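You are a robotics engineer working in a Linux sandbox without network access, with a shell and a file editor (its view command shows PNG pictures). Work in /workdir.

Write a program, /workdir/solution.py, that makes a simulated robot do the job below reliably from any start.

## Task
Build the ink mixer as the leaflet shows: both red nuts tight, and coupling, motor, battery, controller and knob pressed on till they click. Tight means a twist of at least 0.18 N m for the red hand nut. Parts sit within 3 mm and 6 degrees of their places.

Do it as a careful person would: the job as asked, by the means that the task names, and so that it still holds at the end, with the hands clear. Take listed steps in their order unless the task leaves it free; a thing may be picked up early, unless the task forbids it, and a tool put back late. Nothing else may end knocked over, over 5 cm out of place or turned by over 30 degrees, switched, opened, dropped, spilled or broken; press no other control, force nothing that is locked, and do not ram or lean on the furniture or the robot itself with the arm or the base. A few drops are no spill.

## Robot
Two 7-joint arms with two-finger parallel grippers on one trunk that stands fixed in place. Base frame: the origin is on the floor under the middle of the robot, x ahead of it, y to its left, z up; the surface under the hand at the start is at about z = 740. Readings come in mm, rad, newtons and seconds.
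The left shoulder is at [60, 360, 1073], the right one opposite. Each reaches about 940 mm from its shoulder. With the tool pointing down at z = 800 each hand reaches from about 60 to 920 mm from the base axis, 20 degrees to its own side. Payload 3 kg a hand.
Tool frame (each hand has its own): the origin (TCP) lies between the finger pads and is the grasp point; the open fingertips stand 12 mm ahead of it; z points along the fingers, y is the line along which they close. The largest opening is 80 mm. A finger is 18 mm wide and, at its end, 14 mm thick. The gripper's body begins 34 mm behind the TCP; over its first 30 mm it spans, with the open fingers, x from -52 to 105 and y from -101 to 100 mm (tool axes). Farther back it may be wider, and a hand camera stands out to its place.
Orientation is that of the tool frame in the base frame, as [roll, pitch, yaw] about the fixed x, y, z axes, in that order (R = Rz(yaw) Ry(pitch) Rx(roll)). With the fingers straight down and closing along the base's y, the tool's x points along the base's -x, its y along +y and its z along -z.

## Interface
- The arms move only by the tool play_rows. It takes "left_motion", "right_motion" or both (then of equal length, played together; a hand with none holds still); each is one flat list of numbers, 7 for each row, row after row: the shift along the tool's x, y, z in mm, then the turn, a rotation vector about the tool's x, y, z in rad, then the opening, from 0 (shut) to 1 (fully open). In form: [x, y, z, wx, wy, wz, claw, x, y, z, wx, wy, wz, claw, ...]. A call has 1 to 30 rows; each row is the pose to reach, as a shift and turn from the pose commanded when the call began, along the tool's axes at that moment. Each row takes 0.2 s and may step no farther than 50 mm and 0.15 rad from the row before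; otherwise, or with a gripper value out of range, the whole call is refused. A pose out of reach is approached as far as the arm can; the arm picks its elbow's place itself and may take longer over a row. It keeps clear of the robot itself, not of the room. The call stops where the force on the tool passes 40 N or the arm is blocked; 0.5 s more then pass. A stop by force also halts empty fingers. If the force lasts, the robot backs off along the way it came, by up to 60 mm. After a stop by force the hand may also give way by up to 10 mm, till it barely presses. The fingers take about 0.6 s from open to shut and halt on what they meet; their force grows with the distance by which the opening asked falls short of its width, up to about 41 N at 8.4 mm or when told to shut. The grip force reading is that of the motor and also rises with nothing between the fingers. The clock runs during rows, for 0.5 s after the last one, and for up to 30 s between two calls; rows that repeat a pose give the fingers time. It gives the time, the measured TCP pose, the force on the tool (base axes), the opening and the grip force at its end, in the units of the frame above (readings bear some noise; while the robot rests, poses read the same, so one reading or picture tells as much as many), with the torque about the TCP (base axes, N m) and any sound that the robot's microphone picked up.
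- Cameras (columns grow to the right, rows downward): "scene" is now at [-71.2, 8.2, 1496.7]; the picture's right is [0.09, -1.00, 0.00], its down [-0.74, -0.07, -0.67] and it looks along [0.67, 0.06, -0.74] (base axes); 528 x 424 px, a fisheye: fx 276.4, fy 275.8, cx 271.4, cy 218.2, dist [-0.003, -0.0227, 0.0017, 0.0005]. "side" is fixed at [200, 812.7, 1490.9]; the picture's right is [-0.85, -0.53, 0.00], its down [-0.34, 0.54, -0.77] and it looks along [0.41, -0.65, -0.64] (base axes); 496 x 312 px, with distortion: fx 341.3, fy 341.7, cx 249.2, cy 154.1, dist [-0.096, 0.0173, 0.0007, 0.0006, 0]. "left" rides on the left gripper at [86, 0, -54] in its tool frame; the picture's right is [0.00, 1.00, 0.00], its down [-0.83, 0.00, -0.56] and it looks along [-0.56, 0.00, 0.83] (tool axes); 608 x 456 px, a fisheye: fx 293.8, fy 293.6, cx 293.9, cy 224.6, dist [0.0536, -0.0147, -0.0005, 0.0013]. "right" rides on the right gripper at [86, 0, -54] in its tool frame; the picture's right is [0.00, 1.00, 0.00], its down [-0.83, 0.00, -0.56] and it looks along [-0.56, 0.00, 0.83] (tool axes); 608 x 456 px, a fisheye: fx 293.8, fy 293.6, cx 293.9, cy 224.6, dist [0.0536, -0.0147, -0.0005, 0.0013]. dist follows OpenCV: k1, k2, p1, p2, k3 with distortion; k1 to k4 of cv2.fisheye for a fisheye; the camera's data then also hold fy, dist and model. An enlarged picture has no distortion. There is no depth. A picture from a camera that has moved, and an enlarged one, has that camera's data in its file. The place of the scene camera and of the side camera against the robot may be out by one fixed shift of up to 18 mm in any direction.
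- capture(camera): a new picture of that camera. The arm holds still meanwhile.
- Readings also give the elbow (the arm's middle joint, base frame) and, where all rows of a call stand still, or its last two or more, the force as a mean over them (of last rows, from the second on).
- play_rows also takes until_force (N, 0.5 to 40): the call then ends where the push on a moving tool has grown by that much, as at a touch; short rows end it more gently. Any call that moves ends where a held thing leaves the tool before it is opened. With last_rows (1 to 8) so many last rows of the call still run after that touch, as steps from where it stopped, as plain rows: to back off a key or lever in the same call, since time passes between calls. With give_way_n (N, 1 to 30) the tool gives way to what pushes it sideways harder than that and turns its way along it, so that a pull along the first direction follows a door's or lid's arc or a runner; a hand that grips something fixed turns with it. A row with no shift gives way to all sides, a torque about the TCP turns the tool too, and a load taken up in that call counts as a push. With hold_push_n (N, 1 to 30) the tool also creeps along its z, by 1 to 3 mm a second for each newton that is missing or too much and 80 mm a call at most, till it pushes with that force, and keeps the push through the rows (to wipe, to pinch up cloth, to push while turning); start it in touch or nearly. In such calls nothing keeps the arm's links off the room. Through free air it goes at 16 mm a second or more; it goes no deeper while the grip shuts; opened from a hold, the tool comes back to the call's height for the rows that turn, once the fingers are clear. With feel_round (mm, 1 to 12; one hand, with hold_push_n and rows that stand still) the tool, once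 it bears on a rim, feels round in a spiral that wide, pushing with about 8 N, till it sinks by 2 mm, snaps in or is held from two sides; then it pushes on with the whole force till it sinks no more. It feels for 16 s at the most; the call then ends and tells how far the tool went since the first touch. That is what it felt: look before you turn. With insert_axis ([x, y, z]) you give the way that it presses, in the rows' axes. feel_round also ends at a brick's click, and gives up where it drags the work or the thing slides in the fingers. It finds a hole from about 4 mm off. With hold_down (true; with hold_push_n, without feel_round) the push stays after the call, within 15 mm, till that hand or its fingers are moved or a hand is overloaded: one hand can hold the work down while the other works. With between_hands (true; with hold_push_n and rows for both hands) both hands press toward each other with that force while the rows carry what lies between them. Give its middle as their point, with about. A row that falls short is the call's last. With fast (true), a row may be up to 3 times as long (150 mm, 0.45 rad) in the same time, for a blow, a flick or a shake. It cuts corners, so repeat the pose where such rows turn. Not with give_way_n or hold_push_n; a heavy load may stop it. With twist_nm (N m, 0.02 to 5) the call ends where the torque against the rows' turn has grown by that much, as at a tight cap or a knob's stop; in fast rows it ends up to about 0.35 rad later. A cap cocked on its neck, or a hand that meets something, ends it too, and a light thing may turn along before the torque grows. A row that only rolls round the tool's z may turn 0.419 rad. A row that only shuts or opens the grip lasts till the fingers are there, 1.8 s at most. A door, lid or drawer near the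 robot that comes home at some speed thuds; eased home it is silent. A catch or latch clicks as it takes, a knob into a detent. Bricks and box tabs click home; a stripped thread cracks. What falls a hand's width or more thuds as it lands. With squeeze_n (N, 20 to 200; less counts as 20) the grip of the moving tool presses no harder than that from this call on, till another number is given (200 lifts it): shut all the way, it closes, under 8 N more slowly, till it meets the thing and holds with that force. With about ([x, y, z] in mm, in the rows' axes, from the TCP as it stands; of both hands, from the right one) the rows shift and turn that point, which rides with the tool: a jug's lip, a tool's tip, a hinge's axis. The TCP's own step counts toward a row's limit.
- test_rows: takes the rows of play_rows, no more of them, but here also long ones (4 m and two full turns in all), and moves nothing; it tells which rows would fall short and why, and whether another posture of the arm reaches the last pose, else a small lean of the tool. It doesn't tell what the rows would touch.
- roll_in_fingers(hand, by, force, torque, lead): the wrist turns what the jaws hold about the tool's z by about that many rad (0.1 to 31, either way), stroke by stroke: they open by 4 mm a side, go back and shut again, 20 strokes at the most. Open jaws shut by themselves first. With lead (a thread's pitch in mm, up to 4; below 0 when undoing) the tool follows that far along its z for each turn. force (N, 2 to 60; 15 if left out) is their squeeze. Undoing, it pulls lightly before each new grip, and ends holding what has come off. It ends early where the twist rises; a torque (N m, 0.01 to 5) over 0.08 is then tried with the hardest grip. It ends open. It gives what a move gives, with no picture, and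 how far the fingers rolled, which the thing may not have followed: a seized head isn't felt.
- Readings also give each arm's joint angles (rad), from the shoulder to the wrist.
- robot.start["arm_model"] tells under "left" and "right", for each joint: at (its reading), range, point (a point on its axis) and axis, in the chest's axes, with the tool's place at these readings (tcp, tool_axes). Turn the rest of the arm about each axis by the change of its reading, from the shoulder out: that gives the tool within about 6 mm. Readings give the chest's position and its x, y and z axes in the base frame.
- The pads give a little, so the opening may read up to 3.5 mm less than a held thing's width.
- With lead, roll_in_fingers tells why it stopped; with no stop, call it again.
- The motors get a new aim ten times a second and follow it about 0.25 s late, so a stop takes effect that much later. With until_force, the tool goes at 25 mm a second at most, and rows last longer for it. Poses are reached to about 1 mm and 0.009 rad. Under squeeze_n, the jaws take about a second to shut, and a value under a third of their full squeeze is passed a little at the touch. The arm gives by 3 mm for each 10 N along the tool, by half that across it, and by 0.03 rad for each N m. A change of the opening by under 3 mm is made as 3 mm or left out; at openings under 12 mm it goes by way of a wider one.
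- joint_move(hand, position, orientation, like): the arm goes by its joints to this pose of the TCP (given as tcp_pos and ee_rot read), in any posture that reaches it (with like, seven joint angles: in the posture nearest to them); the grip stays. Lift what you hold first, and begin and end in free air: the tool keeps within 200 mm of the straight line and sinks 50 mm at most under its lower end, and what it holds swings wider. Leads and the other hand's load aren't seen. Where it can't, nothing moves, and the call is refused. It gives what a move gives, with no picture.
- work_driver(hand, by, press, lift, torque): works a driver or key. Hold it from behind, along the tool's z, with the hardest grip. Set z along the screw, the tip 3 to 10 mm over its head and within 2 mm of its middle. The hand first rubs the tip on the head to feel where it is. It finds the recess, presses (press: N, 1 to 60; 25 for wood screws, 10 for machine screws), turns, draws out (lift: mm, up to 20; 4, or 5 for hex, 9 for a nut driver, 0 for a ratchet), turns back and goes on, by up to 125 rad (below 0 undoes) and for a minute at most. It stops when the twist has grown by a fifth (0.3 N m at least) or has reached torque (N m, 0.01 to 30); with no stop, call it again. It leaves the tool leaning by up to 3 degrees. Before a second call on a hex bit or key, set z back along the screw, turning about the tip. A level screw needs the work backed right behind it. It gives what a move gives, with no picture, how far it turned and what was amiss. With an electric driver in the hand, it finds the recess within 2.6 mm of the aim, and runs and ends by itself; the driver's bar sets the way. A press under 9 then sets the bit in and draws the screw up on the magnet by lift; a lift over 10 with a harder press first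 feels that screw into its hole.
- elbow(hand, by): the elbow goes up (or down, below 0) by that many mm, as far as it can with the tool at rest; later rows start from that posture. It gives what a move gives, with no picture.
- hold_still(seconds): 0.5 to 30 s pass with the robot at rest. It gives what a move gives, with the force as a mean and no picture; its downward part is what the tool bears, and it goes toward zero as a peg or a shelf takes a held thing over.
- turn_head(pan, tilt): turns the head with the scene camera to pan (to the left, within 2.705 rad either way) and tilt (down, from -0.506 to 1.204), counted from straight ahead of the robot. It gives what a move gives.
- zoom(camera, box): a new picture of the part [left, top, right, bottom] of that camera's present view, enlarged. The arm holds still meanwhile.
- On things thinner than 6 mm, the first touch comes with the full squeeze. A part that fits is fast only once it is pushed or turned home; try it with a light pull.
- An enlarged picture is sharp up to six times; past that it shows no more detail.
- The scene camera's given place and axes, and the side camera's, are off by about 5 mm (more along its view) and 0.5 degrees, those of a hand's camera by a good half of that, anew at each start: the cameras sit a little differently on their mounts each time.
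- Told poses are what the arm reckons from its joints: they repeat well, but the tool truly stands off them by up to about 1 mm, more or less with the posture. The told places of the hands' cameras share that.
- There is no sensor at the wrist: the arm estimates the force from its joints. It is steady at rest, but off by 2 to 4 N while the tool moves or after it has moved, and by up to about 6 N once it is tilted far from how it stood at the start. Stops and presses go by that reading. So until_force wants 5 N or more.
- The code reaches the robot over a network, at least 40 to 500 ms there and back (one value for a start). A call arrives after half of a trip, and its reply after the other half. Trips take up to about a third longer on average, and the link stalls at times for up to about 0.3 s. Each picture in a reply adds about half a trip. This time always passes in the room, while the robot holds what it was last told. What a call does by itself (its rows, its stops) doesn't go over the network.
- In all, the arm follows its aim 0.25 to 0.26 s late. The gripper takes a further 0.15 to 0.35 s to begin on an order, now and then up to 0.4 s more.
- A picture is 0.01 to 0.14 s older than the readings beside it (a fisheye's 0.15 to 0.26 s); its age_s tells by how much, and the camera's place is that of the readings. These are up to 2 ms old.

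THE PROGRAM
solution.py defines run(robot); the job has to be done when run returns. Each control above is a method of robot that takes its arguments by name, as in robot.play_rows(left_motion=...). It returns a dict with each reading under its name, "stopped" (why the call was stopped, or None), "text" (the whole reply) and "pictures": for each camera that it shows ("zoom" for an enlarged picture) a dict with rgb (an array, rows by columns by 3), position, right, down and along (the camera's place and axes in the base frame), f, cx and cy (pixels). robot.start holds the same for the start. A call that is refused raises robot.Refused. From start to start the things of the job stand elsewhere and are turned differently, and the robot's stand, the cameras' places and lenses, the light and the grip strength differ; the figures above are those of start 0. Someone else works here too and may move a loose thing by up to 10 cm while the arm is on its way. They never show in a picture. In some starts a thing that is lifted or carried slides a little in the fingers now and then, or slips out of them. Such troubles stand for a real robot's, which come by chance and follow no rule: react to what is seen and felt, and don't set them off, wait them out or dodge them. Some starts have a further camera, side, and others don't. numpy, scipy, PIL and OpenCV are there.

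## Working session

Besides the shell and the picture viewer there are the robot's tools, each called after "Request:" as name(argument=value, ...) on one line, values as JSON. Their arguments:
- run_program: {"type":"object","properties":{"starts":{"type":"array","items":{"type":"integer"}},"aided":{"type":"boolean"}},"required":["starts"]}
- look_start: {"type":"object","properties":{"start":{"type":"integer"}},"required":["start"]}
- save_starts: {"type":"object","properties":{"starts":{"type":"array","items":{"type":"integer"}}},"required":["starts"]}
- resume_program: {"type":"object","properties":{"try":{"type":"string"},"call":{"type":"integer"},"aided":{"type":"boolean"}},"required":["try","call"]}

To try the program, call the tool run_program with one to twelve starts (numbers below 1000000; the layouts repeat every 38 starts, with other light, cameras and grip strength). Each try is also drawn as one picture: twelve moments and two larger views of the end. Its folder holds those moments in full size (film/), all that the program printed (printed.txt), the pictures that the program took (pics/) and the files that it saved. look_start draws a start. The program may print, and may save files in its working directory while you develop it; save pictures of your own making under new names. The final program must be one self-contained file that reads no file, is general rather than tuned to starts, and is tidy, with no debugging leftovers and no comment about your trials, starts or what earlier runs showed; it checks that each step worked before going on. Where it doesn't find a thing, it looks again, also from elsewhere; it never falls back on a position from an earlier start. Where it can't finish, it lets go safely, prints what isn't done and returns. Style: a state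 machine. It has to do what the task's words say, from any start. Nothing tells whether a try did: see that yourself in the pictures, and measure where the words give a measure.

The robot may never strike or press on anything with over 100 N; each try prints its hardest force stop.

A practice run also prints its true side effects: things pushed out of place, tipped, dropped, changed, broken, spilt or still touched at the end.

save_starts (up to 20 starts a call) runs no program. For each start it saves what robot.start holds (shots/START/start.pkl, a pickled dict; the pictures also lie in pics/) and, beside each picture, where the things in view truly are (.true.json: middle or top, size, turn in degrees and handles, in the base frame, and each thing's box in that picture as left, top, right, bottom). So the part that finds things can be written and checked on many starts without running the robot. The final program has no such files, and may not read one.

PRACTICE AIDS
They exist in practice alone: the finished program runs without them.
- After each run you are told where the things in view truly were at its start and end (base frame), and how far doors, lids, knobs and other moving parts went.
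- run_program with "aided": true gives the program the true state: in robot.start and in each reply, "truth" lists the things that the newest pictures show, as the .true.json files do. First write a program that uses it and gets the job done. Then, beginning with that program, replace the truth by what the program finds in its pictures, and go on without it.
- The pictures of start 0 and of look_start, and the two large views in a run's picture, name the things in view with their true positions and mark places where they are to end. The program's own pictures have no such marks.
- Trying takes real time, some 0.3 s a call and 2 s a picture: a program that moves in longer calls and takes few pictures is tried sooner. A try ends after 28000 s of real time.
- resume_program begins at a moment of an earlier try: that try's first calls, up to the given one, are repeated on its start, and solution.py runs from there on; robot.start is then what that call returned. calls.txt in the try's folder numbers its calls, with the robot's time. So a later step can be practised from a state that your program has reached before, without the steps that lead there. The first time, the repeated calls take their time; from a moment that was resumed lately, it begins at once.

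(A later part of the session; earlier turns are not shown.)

```bash
cd /workdir && ls -la . src dev && wc -l src/*.py && cat src/00_head.py src/10_shapes.py
```

```text
.:
total 84
drwxr-xr-x  9 agent agent  4096 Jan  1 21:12 .
drwxr-xr-x 22 root  root   4096 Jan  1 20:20 ..
drwxr-xr-x  3 agent agent  4096 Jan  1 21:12 bak
drwxr-xr-x  2 agent agent  4096 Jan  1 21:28 dev
drwxr-xr-x  2 agent agent  4096 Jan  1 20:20 pics
drwxr-xr-x 23 agent agent  4096 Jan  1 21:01 runs
drwxr-xr-x 40 agent agent  4096 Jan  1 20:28 shots
-rw-r--r--  1 agent agent 41568 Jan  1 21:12 solution.py
drwxr-xr-x  2 agent agent  4096 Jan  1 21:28 src
drwxr-xr-x  3 agent agent  4096 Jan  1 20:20 start0

dev:
total 100
drwxr-xr-x 2 agent agent 4096 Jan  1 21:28 .
drwxr-xr-x 9 agent agent 4096 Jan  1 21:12 ..
-rwxr-xr-x 1 agent agent  175 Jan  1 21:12 bk.sh
-rw-r--r-- 1 agent agent 4731 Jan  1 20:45 dims.py
-rw-r--r-- 1 agent agent 3964 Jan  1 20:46 e1.py
-rw-r--r-- 1 agent agent 1926 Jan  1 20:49 e2.py
-rw-r--r-- 1 agent agent  845 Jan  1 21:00 e3.py
-rw-r--r-- 1 agent agent  487 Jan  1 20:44 m1.py
-rw-r--r-- 1 agent agent  695 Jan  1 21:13 m10.py
-rw-r--r-- 1 agent agent 1845 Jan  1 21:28 m11.py
-rw-r--r-- 1 agent agent  457 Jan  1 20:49 m2.py
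-rw-r--r-- 1 agent agent  901 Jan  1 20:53 m3.py
-rw-r--r-- 1 agent agent  162 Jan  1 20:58 m4.py
-rw-r--r-- 1 agent agent 1650 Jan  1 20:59 m5.py
-rw-r--r-- 1 agent agent 2035 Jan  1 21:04 m6.py
-rw-r--r-- 1 agent agent 1025 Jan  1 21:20 m7.py
-rw-r--r-- 1 agent agent 1290 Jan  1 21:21 m8.py
-rw-r--r-- 1 agent agent  752 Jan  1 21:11 m9.py
-rw-r--r-- 1 agent agent  825 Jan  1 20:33 tools.py
-rw-r--r-- 1 agent agent  278 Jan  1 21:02 truth.py
-rw-r--r-- 1 agent agent 2012 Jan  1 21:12 viz.py
-rw-r--r-- 1 agent agent  874 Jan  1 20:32 x1.py
-rw-r--r-- 1 agent agent 1202 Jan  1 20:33 x2.py
-rw-r--r-- 1 agent agent 1562 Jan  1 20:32 xlib.py

src:
total 88
drwxr-xr-x 2 agent agent  4096 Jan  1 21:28 .
drwxr-xr-x 9 agent agent  4096 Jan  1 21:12 ..
-rw-r--r-- 1 agent agent  2492 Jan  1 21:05 00_head.py
-rw-r--r-- 1 agent agent  9668 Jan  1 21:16 10_shapes.py
-rw-r--r-- 1 agent agent  7372 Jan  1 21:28 15_parts.py
-rw-r--r-- 1 agent agent 18022 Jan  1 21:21 20_vision.py
-rw-r--r-- 1 agent agent  9286 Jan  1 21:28 25_bench.py
-rw-r--r-- 1 agent agent  9565 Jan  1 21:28 30_arm.py
-rw-r--r-- 1 agent agent 10099 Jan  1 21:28 40_plan.py
   96 src/00_head.py
  189 src/10_shapes.py
  137 src/15_parts.py
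  346 src/20_vision.py
  182 src/25_bench.py
  183 src/30_arm.py
  178 src/40_plan.py
 1311 total
"""Builds the ink mixer as its leaflet shows.

Every part is found by fitting its edges to pictures of the hand cameras. A part that lies
tipped or out of reach is first stood on a free spot of the table. It is then carried over its
place, measured in the fingers, set in by feel and checked in a new picture.
Lengths are in mm, angles in rad and poses 4 x 4 matrices in the base frame.
"""
from functools import cached_property

import cv2
import numpy as np
from scipy.spatial.transform import Rotation

TABLE = 740.0
BOARD = 748.0
UP = np.array([0.0, 0.0, 1.0])


# ------------------------------------------------------------------ poses

def pose(position=(0, 0, 0), rotation=None):
    result = np.eye(4)
    result[:3, 3] = position
    if rotation is not None:
        result[:3, :3] = rotation
    return result


def turn(axis, angle):
    return pose(rotation=Rotation.from_euler(axis, angle).as_matrix())


def shift(x=0.0, y=0.0, z=0.0):
    return pose((x, y, z))


def rotation_of(vector):
    return cv2.Rodrigues(np.asarray(vector, float))[0]


def vector_of(rotation):
    return Rotation.from_matrix(rotation[..., :3, :3]).as_rotvec()


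def inverse(frame):
    return np.linalg.inv(frame)


def place(frame, points):
    """Points given in a frame, as seen from outside it."""
    return points @ frame[:3, :3].T + frame[:3, 3]


def local(frame, points):
    """Points as seen from a frame."""
    return (points - frame[:3, 3]) @ frame[:3, :3]


def length(vectors):
    return np.sqrt((np.asarray(vectors) ** 2).sum(-1))


def unit(vectors):
    return vectors / (length(vectors)[..., None] + 1e-12)


def dot(a, b):
    return (a * b).sum(-1)


def wrap(angle, period=2 * np.pi):
    return (angle + period / 2) % period - period / 2


def heading(vector):
    return np.arctan2(vector[..., 1], vector[..., 0])


def lean(frame):
    """The angle between a frame's z axis and the vertical."""
    return np.arccos(np.clip(frame[..., 2, 2], -1, 1))


def swing(a, b):
    """The smallest rotation that takes direction a to direction b."""
    axis = np.cross(a, b)
    if length(axis) < 1e-9:
        axis = np.cross(a, (1.0, 0.0, 0.0) if abs(a[0]) < 0.9 else (0.0, 1.0, 0.0))
    return rotation_of(unit(axis) * np.arccos(np.clip(dot(a, b), -1, 1)))


def nudged(frame, step, pivot):
    """A frame shifted by step[:3] and turned by step[3:] about a pivot."""
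    rotation = rotation_of(step[3:])
    return pose(pivot + step[:3] - rotation @ pivot, rotation) @ frame


# ------------------------------------------------------------------ shapes

def spiral(count):
    """Directions spread evenly over the sphere."""
    z, angle = (np.arange(count) + 0.5) * 2 / count - 1, np.arange(count) * 2.39996
    return np.c_[np.sqrt(1 - z * z) * np.cos(angle), np.sqrt(1 - z * z) * np.sin(angle), z]


SIGHTS = spiral(300)


class Solid:
    """An upright prism: round for one size, square-cornered for two, with a like hole.

    lobes is (count, depth) for a wavy outline. Edges are rounded by bevel.
    """

    def __init__(self, size, z, hole=None, at=(0, 0), bevel=0.5, lobes=None, seen=True):
        self.round = np.isscalar(size)
        self.half = np.array(size, float) / 2
        self.hole = None if hole is None else np.array(hole, float) / 2
        self.low, self.high = z
        self.at = np.array(at, float)
        self.bevel, self.lobes, self.seen = bevel, lobes, seen

    def outline(self, half, lobes, spacing):
        """Points round a cross-section, with their outward normals."""
        if self.round:
            count, depth = lobes or (0, 0)
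            steps = max(16, int(2 * np.pi * half / spacing))
            angle = (np.arange(steps) + 0.5) * 2 * np.pi / steps
            radius = half - depth * (1 - np.cos(count * angle)) / 2
            normal = angle + np.arctan(depth * count * np.sin(count * angle) / 2 / radius)
            return (radius[:, None] * np.c_[np.cos(angle), np.sin(angle)],
                    np.c_[np.cos(normal), np.sin(normal)])
        points, normals = [], []
        for axis in (0, 1):
            steps = max(2, int(2 * half[1 - axis] / spacing))
            along = (np.arange(steps) + 0.5) * 2 / steps - 1
            for side in (-1, 1):
                normal = side * np.eye(2)[axis]
                points.append((normal + np.outer(along, np.eye(2)[1 - axis])) * half)
                normals.append(np.tile(normal, (steps, 1)))
        return np.vstack(points), np.vstack(normals)

    def creases(self, spacing):
        """Rows of a point on an edge, the normals of its two faces and its rounding."""
        rows = []
        for half, lobes, out in ((self.half, self.lobes, 1), (self.hole, None, -1)):
            if half is None:
                continue
            points, normals = self.outline(half, lobes, spacing)
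            for z, face in ((self.low, -1), (self.high, 1)):
                rows += [(*(p + self.at), z, *(out * n), 0, 0, 0, face, self.bevel)
                         for p, n in zip(points, normals)]
        if not self.round:
            rows += [(*(self.at + self.half * (x, y)), z, x, 0, 0, 0, y, 0, self.bevel)
                     for z in self.heights(spacing) for x in (-1, 1) for y in (-1, 1)]
        return rows

    def flanks(self, spacing):
        """Rows of a point on the axis and a signed radius: a round wall's two contours."""
        if not self.round or self.lobes:
            return []
        return [(*self.at, z, side * self.half) for z in self.heights(spacing) for side in (-1, 1)]

    def heights(self, spacing):
        steps = max(1, int((self.high - self.low) / spacing))
        return self.low + (np.arange(steps) + 0.5) * (self.high - self.low) / steps

    def sideways(self, flat, half):
        if self.round:
            return np.hypot(flat[..., 0], flat[..., 1]) - half
        x, y = np.abs(flat[..., 0]) - half[0], np.abs(flat[..., 1]) - half[1]
        return np.where((x > 0) & (y > 0), np.hypot(x, y), np.maximum(x, y))

    def distance(self, points):
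        """How far points are outside the solid; negative inside."""
        flat = points[..., :2] - self.at
        side = self.sideways(flat, self.half)
        if self.hole is not None:
            side = np.maximum(side, -self.sideways(flat, self.hole))
        end = np.maximum(self.low - points[..., 2], points[..., 2] - self.high)
        return np.where((side > 0) & (end > 0), np.hypot(side, end), np.maximum(side, end))

    def skin(self, spacing):
        """Points all over the solid's surface."""
        half = self.half * np.ones(2)
        spans = [(-half[0], half[0]), (-half[1], half[1]), (self.low, self.high)]
        grid = np.meshgrid(*[np.linspace(a, b, 2 + int((b - a) / spacing)) for a, b in spans])
        points = np.stack(grid, -1).reshape(-1, 3) + (*self.at, 0)
        return points[np.abs(self.distance(points) + 0.3 * spacing * self.round) <= 0.5 * spacing]

    def hides(self, points, eye, grow):
        """Whether the solid, grown by some mm, stands between each point and the eye."""
        start = points - (*self.at, 0)
        ray = eye - points + 1e-9
        first, last = np.zeros(len(points)), np.ones(len(points))
        slabs = [(2, self.low - grow, self.high + grow)]
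        if self.round:
            radius = self.half + grow - (self.lobes[1] if self.lobes else 0)
            square = dot(ray[:, :2], ray[:, :2])
            middle = -dot(start[:, :2], ray[:, :2]) / square
            span = middle ** 2 - (dot(start[:, :2], start[:, :2]) - radius ** 2) / square
            span = np.sign(span) * np.sqrt(np.abs(span))
            first, last = np.maximum(first, middle - span), np.minimum(last, middle + span)
        else:
            slabs += [(axis, -self.half[axis] - grow, self.half[axis] + grow) for axis in (0, 1)]
        for axis, low, high in slabs:
            a, b = (low - start[:, axis]) / ray[:, axis], (high - start[:, axis]) / ray[:, axis]
            first, last = np.maximum(first, np.minimum(a, b)), np.minimum(last, np.maximum(a, b))
        hidden = first < last
        if self.hole is not None:
            walls = [self.sideways(start + ray * t[:, None], self.hole - grow) for t in (first, last)]
            hidden &= np.maximum(*walls) > 0
        return hidden


class Shape:
    """A rigid thing made of solids, with sample points along its edges.

    mouths are the rims of drilled holes, as (x, y, z, diameter).
    """

    def __init__(self, *solids, mouths=(), spacing=1.5):
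        self.solids, self.spacing = solids, spacing
        seen = [solid for solid in solids if solid.seen]
        creases = []
        for solid in seen:
            rows = np.array(solid.creases(spacing))
            point, a, b = rows[:, :3], 0.1 * rows[:, 3:6], 0.1 * rows[:, 6:9]
            beside_a, beside_b, across = (
                sum((other.distance(point + step) < 0 for other in solids if other is not solid), np.zeros(len(rows))) > 0
                for step in (a - b, b - a, a + b))
            creases.append(rows[np.where(across, ~(beside_a & beside_b), ~(beside_a | beside_b))])
        for x, y, z, diameter in mouths:
            points, normals = Solid(diameter, (0, z)).outline(diameter / 2, None, spacing)
            creases.append([(*(p + (x, y)), z, *-n, 0, 0, 0, 1, 0.5) for p, n in zip(points, normals)])
        self.creases = np.vstack(creases)
        self.flanks = np.array([row for solid in seen for row in solid.flanks(spacing)]).reshape(-1, 4)
        self.points = np.array([(*(p + solid.at), z) for solid in solids
                                for p in solid.outline(solid.half, None, 5.0)[0]
                                for z in np.linspace(solid.low, solid.high, 2 + int((solid.high - solid.low) / 9))])
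        self.centre = (self.points.min(0) + self.points.max(0)) / 2
        self.radius = length(self.points - self.centre).max()
        random = np.random.default_rng(0).uniform(self.points.min(0), self.points.max(0), (4000, 3))
        self.inside = random[np.argsort(self.distance(random).clip(-2), kind="stable")[:12]]

    @cached_property
    def skin(self):
        return np.vstack([solid.skin(1.4) for solid in self.solids])

    @cached_property
    def sketches(self):
        """For each of the SIGHTS, a few edge points with their directions."""
        sketches = []
        for sight in SIGHTS:
            points, along, contour = self.edges(self.centre + (250 + self.radius) * sight)
            total = np.cumsum(length(np.cross(along, sight)) * np.where(contour, 1, 0.5))
            sketches.append(np.c_[points, along][np.searchsorted(total, (np.arange(48) + 0.5) / 48 * total[-1])])
        return np.array(sketches, np.float32)

    def distance(self, points):
        return np.min([solid.distance(points) for solid in self.solids], axis=0)

    def hides(self, points, eye, grow):
        return np.any([solid.hides(points, eye, grow) for solid in self.solids], axis=0)

    def edges(self, eye):
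        """The edges seen from an eye: points, directions and whether each bounds a surface."""
        corner, a, b, bevel = np.split(self.creases, (3, 6, 9), axis=1)
        sight = unit(eye - corner)
        faces_a, faces_b = dot(a, sight) > 0, dot(b, sight) > 0
        along, contour = np.cross(a, b), faces_a != faces_b
        out = unit(np.cross(along, sight))
        out = np.where(contour[:, None], out * np.sign(dot(out, a + b))[:, None], (a + b) * np.sqrt(0.5))
        front = faces_a | faces_b
        axis, radius = self.flanks[:, :3], self.flanks[:, 3:]
        away = length((eye - axis)[:, :2])[:, None] + 1e-9
        toward = (eye - axis) * (1, 1, 0) / away
        near = np.minimum(np.abs(radius) / away, 1)
        flank = axis + np.abs(radius) * near * toward + radius * np.sqrt(1 - near ** 2) * np.cross(UP, toward)
        points = np.vstack([(corner + bevel * (out - a - b))[front], flank])
        along = np.vstack([along[front], np.tile(UP, (len(flank), 1))])
        contour = np.r_[contour[front], np.ones(len(flank), bool)]
        free = ~self.hides(points + 0.3 * unit(eye - points), eye, -0.55)
        return points[free], along[free], contour[free]
```

```bash
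cd /workdir && cat src/15_parts.py
```

```text
# ------------------------------------------------------------------ the parts

class Kind:
    """A kind of part.

    tint is its colour against grey as log(r / g), log(g / b); None for a mirror.
    period is the turn about its axis that leaves it the same (0: any turn).
    rests are the ways in which it can lie, as (tilt, turn about its axis) in degrees.
    """

    def __init__(self, shape, tint, period=0, rests=((0, 0), (90, 0), (180, 0))):
        self.shape, self.period, self.rests = shape, np.radians(period), rests
        self.tint = None if tint is None else np.array(tint, np.float32)

    def angle(self, frames, other):
        """By how much poses are turned against another one, symmetry apart."""
        tilt = np.arccos(np.clip(frames[..., :3, 2] @ other[:3, 2], -1, 1))
        spin = wrap(heading(frames[..., :3, 0] @ other[:3, :3]), self.period) if self.period > 1.1 else 0
        return np.hypot(tilt, spin)

    def stances(self, rests, step):
        """Poses on the level z = 0 round the origin, whose points lie about a step apart."""
        shape, stances = self.shape, []
        for tilt, spin in rests:
            frame = turn("x", np.radians(tilt)) @ turn("z", np.radians(spin)) @ shift(*-shape.centre)
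            points = place(frame, shape.points)
            period = 2 * np.pi if tilt % 180 else self.period
            count = max(1, int(np.ceil(period * 0.8 * length(points[:, :2]).max() / step)))
            stances += [shift(z=-points[:, 2].min()) @ turn("z", period * k / count) @ frame for k in range(count)]
        return np.array(stances)


POST, HUB = 75.0, -10.0
GREY = (0.0, 0.0)
LEVEL = ((0, 0),)
BOX = ((0, 0), (90, 0), (90, 90), (180, 0))
KINDS = dict(
    board=Kind(Shape(Solid((340, 300), (0, 8)), spacing=8), (0.12, 0.24), 180, LEVEL),
    pegs=Kind(Shape(Solid(8, (8, 24), at=(-5.5, 25)), Solid(8, (8, 24), at=(-5.5, 100))), None),
    stand=Kind(Shape(Solid((210, 150), (0, 12.5), bevel=1), Solid(67.6, (12.5, 20.5), hole=57.8, at=(HUB, 0)),
                     *[Solid(size, z, at=(x, 0), bevel=bevel) for x in (-POST, POST)
                       for size, z, bevel in ((9.8, (12.5, 108.5), 1), (8, (108.5, 122.3), 2))], spacing=3),
               (0.66, 0.51), 360, LEVEL),
    beaker=Kind(Shape(Solid(56, (0, 70), hole=50), Solid(50, (0, 3), seen=False), spacing=2.5), (0.02, 0.04)),
    paddle=Kind(Shape(Solid((46, 3), (0, 25)), Solid((3, 46), (0, 25)), Solid(12, (20, 114.7), bevel=0.3),
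                      mouths=((0, 0, 116, 9),), spacing=2), None, 90, ((0, 0), (97, 45), (101, 0))),
    lid=Kind(Shape(Solid(58, (6, 16), hole=15.2), Solid(48, (0, 6), hole=15.2), spacing=2), (-1.08, 0.0)),
    spacer=Kind(Shape(Solid(24, (0, 88), hole=11), spacing=2), (0.03, 0.0), 0, ((0, 0), (90, 0))),
    bridge=Kind(Shape(Solid((186, 32), (0, 10)), Solid((62, 152), (0, 10), at=(HUB, 0)),
                      Solid(55.2, (10, 15.5), hole=49.2, at=(HUB, 0)),
                      Solid((57, 37), (10, 17), hole=(51.2, 31.2), at=(HUB, 56)),
                      Solid((47, 37), (10, 17), hole=(41.2, 31.2), at=(HUB, -56)),
                      mouths=((-POST, 0, 10, 10.4), (POST, 0, 10, 10.4), (HUB, 0, 10, 18.4)), spacing=3),
                (-0.01, -0.07), 360, LEVEL),
    bush=Kind(Shape(Solid(28, (8, 17), hole=13), Solid(17.6, (0, 8), hole=13)), (0.3, 0.9), 0, ((0, 0), (60, 0), (180, 0))),
    nut=Kind(Shape(Solid(28, (6, 18), hole=8, lobes=(6, 2.5)), Solid(17, (0, 6), hole=8)), (1.08, 0.02), 60),
    coupling=Kind(Shape(Solid(24, (0, 12), hole=12.5), Solid(23.8, (12, 19), lobes=(6, 1.8))), (0.14, 1.17), 60),
    motor=Kind(Shape(Solid(48, (0, 32), hole=32.4, bevel=1), Solid(46, (32, 79), seen=False), Solid(38, (79, 84)),
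                     *[Solid(48, z) for z in ((32, 50.1), (50.3, 55.4), (55.6, 60.7), (60.9, 66), (66.2, 79))], spacing=2.5),
               (-0.05, -0.1)),
    battery=Kind(Shape(Solid((50, 30), (0, 36), bevel=1), Solid((46, 26), (36, 40), bevel=1), spacing=2), (-0.78, 0.53), 180, BOX),
    controller=Kind(Shape(Solid((40, 30), (0, 22), bevel=1), Solid(6, (22, 31), bevel=1.5)), (-0.43, -0.61), 180, BOX),
    knob=Kind(Shape(Solid(24, (0, 11.2), hole=6.4), Solid(23.5, (11.2, 18))), GREY),
)


class Grip:
    """An upright line in a part, from z[0] to z[1], on both sides of which the pads may press.

    turns are the closing directions in degrees from the part's y axis.
    """

    def __init__(self, width, z, turns=range(0, 360, 15), at=(0, 0)):
        self.width, self.z, self.turns, self.at = width, z, np.radians(turns), at


ALONG_X, ALONG_Y = (90, 270), (0, 180)
GRIPS = dict(
    stand=[Grip(67.6, (13, 20.5), range(0, 360, 5), (HUB, 0))],
    beaker=[Grip(56, (0, 70))],
    paddle=[Grip(12, (32, 114))],
    lid=[Grip(58, (6, 16))],
    spacer=[Grip(24, (0, 88))],
    bridge=[Grip(62, (0, 10), ALONG_X, (HUB, y)) for y in (-30, 30)] + [Grip(32, (0, 10), ALONG_Y, (36, 0))],
    bush=[Grip(28, (8, 17))],
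    nut=[Grip(26, (6, 18), range(0, 360, 60))],
    coupling=[Grip(24, (0, 19))],
    motor=[Grip(48, (0, 79))],
    battery=[Grip(50, (0, 36), ALONG_X), Grip(30, (0, 36), ALONG_Y)],
    controller=[Grip(40, (0, 22), ALONG_X), Grip(30, (0, 22), ALONG_Y)],
    knob=[Grip(24, (0, 18))],
)


class Step:
    """A step of the leaflet: a part and its seat in the stand's frame.

    The part first meets its guide and ends in its socket. It is then left, screwed or pressed.
    """

    def __init__(self, name, seat, guide, socket=None, finish="leave"):
        self.name, self.seat, self.finish = name, np.array(seat, float), finish
        self.guide, self.socket = guide, socket or guide
        self.part = None


def leaflet():
    return [Step("beaker", (HUB, 0, 12.5), "stand"),
            Step("paddle", (HUB, 0, 15.5), "beaker"),
            Step("lid", (HUB, 0, 76.5), "paddle", "beaker"),
            *[Step("spacer", (x, 0, 12.5), "stand") for x in (-POST, POST)],
            Step("bridge", (0, 0, 100.5), "stand"),
            Step("bush", (HUB, 0, 102.5), "paddle", "bridge"),
            *[Step("nut", (x, 0, 110.5), "stand", finish="screw") for x in (-POST, POST)],
            Step("coupling", (HUB, 0, 120), "paddle", finish="press"),
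            Step("motor", (HUB, 0, 110.5), "bridge", finish="press"),
            Step("battery", (HUB, 56, 110.5), "bridge", finish="press"),
            Step("controller", (HUB, -56, 110.5), "bridge", finish="press"),
            Step("knob", (HUB, -56, 133), "controller", finish="press")]


FINGER = Shape(Solid((18, 15), (-7, 12), at=(0, 7.5)), Solid((19, 15), (-15, -5), at=(0, 14.5)),
               Solid((21, 15), (-34, -14), at=(0, 19.5)), spacing=4)
PALM = Shape(Solid((42, 204), (-104, -34)), spacing=8)
FINGER_SKIN = np.vstack([solid.skin(5) for solid in FINGER.solids])
HAND_SKIN = np.vstack([Solid((42, 204), (-50, -34)).skin(7), Solid((42, 204), (-104, -60)).skin(16),
                       Solid((28, 34), (-100, -43), at=(-41, 0)).skin(8), Solid((48, 36), (-100, -43), at=(84, 0)).skin(8),
                       Solid((40, 34), (-104, -62), at=(40, 0)).skin(12),
                       Solid(104, (-170, -104)).skin(18), Solid(150, (-290, -170)).skin(30)])


def hand_skin(opening):
    """Points on the hand and the wrist, in the tool's frame."""
    finger = FINGER_SKIN + (0, opening / 2, 0)
    return np.vstack([HAND_SKIN, finger, finger * (1, -1, 1)])
```

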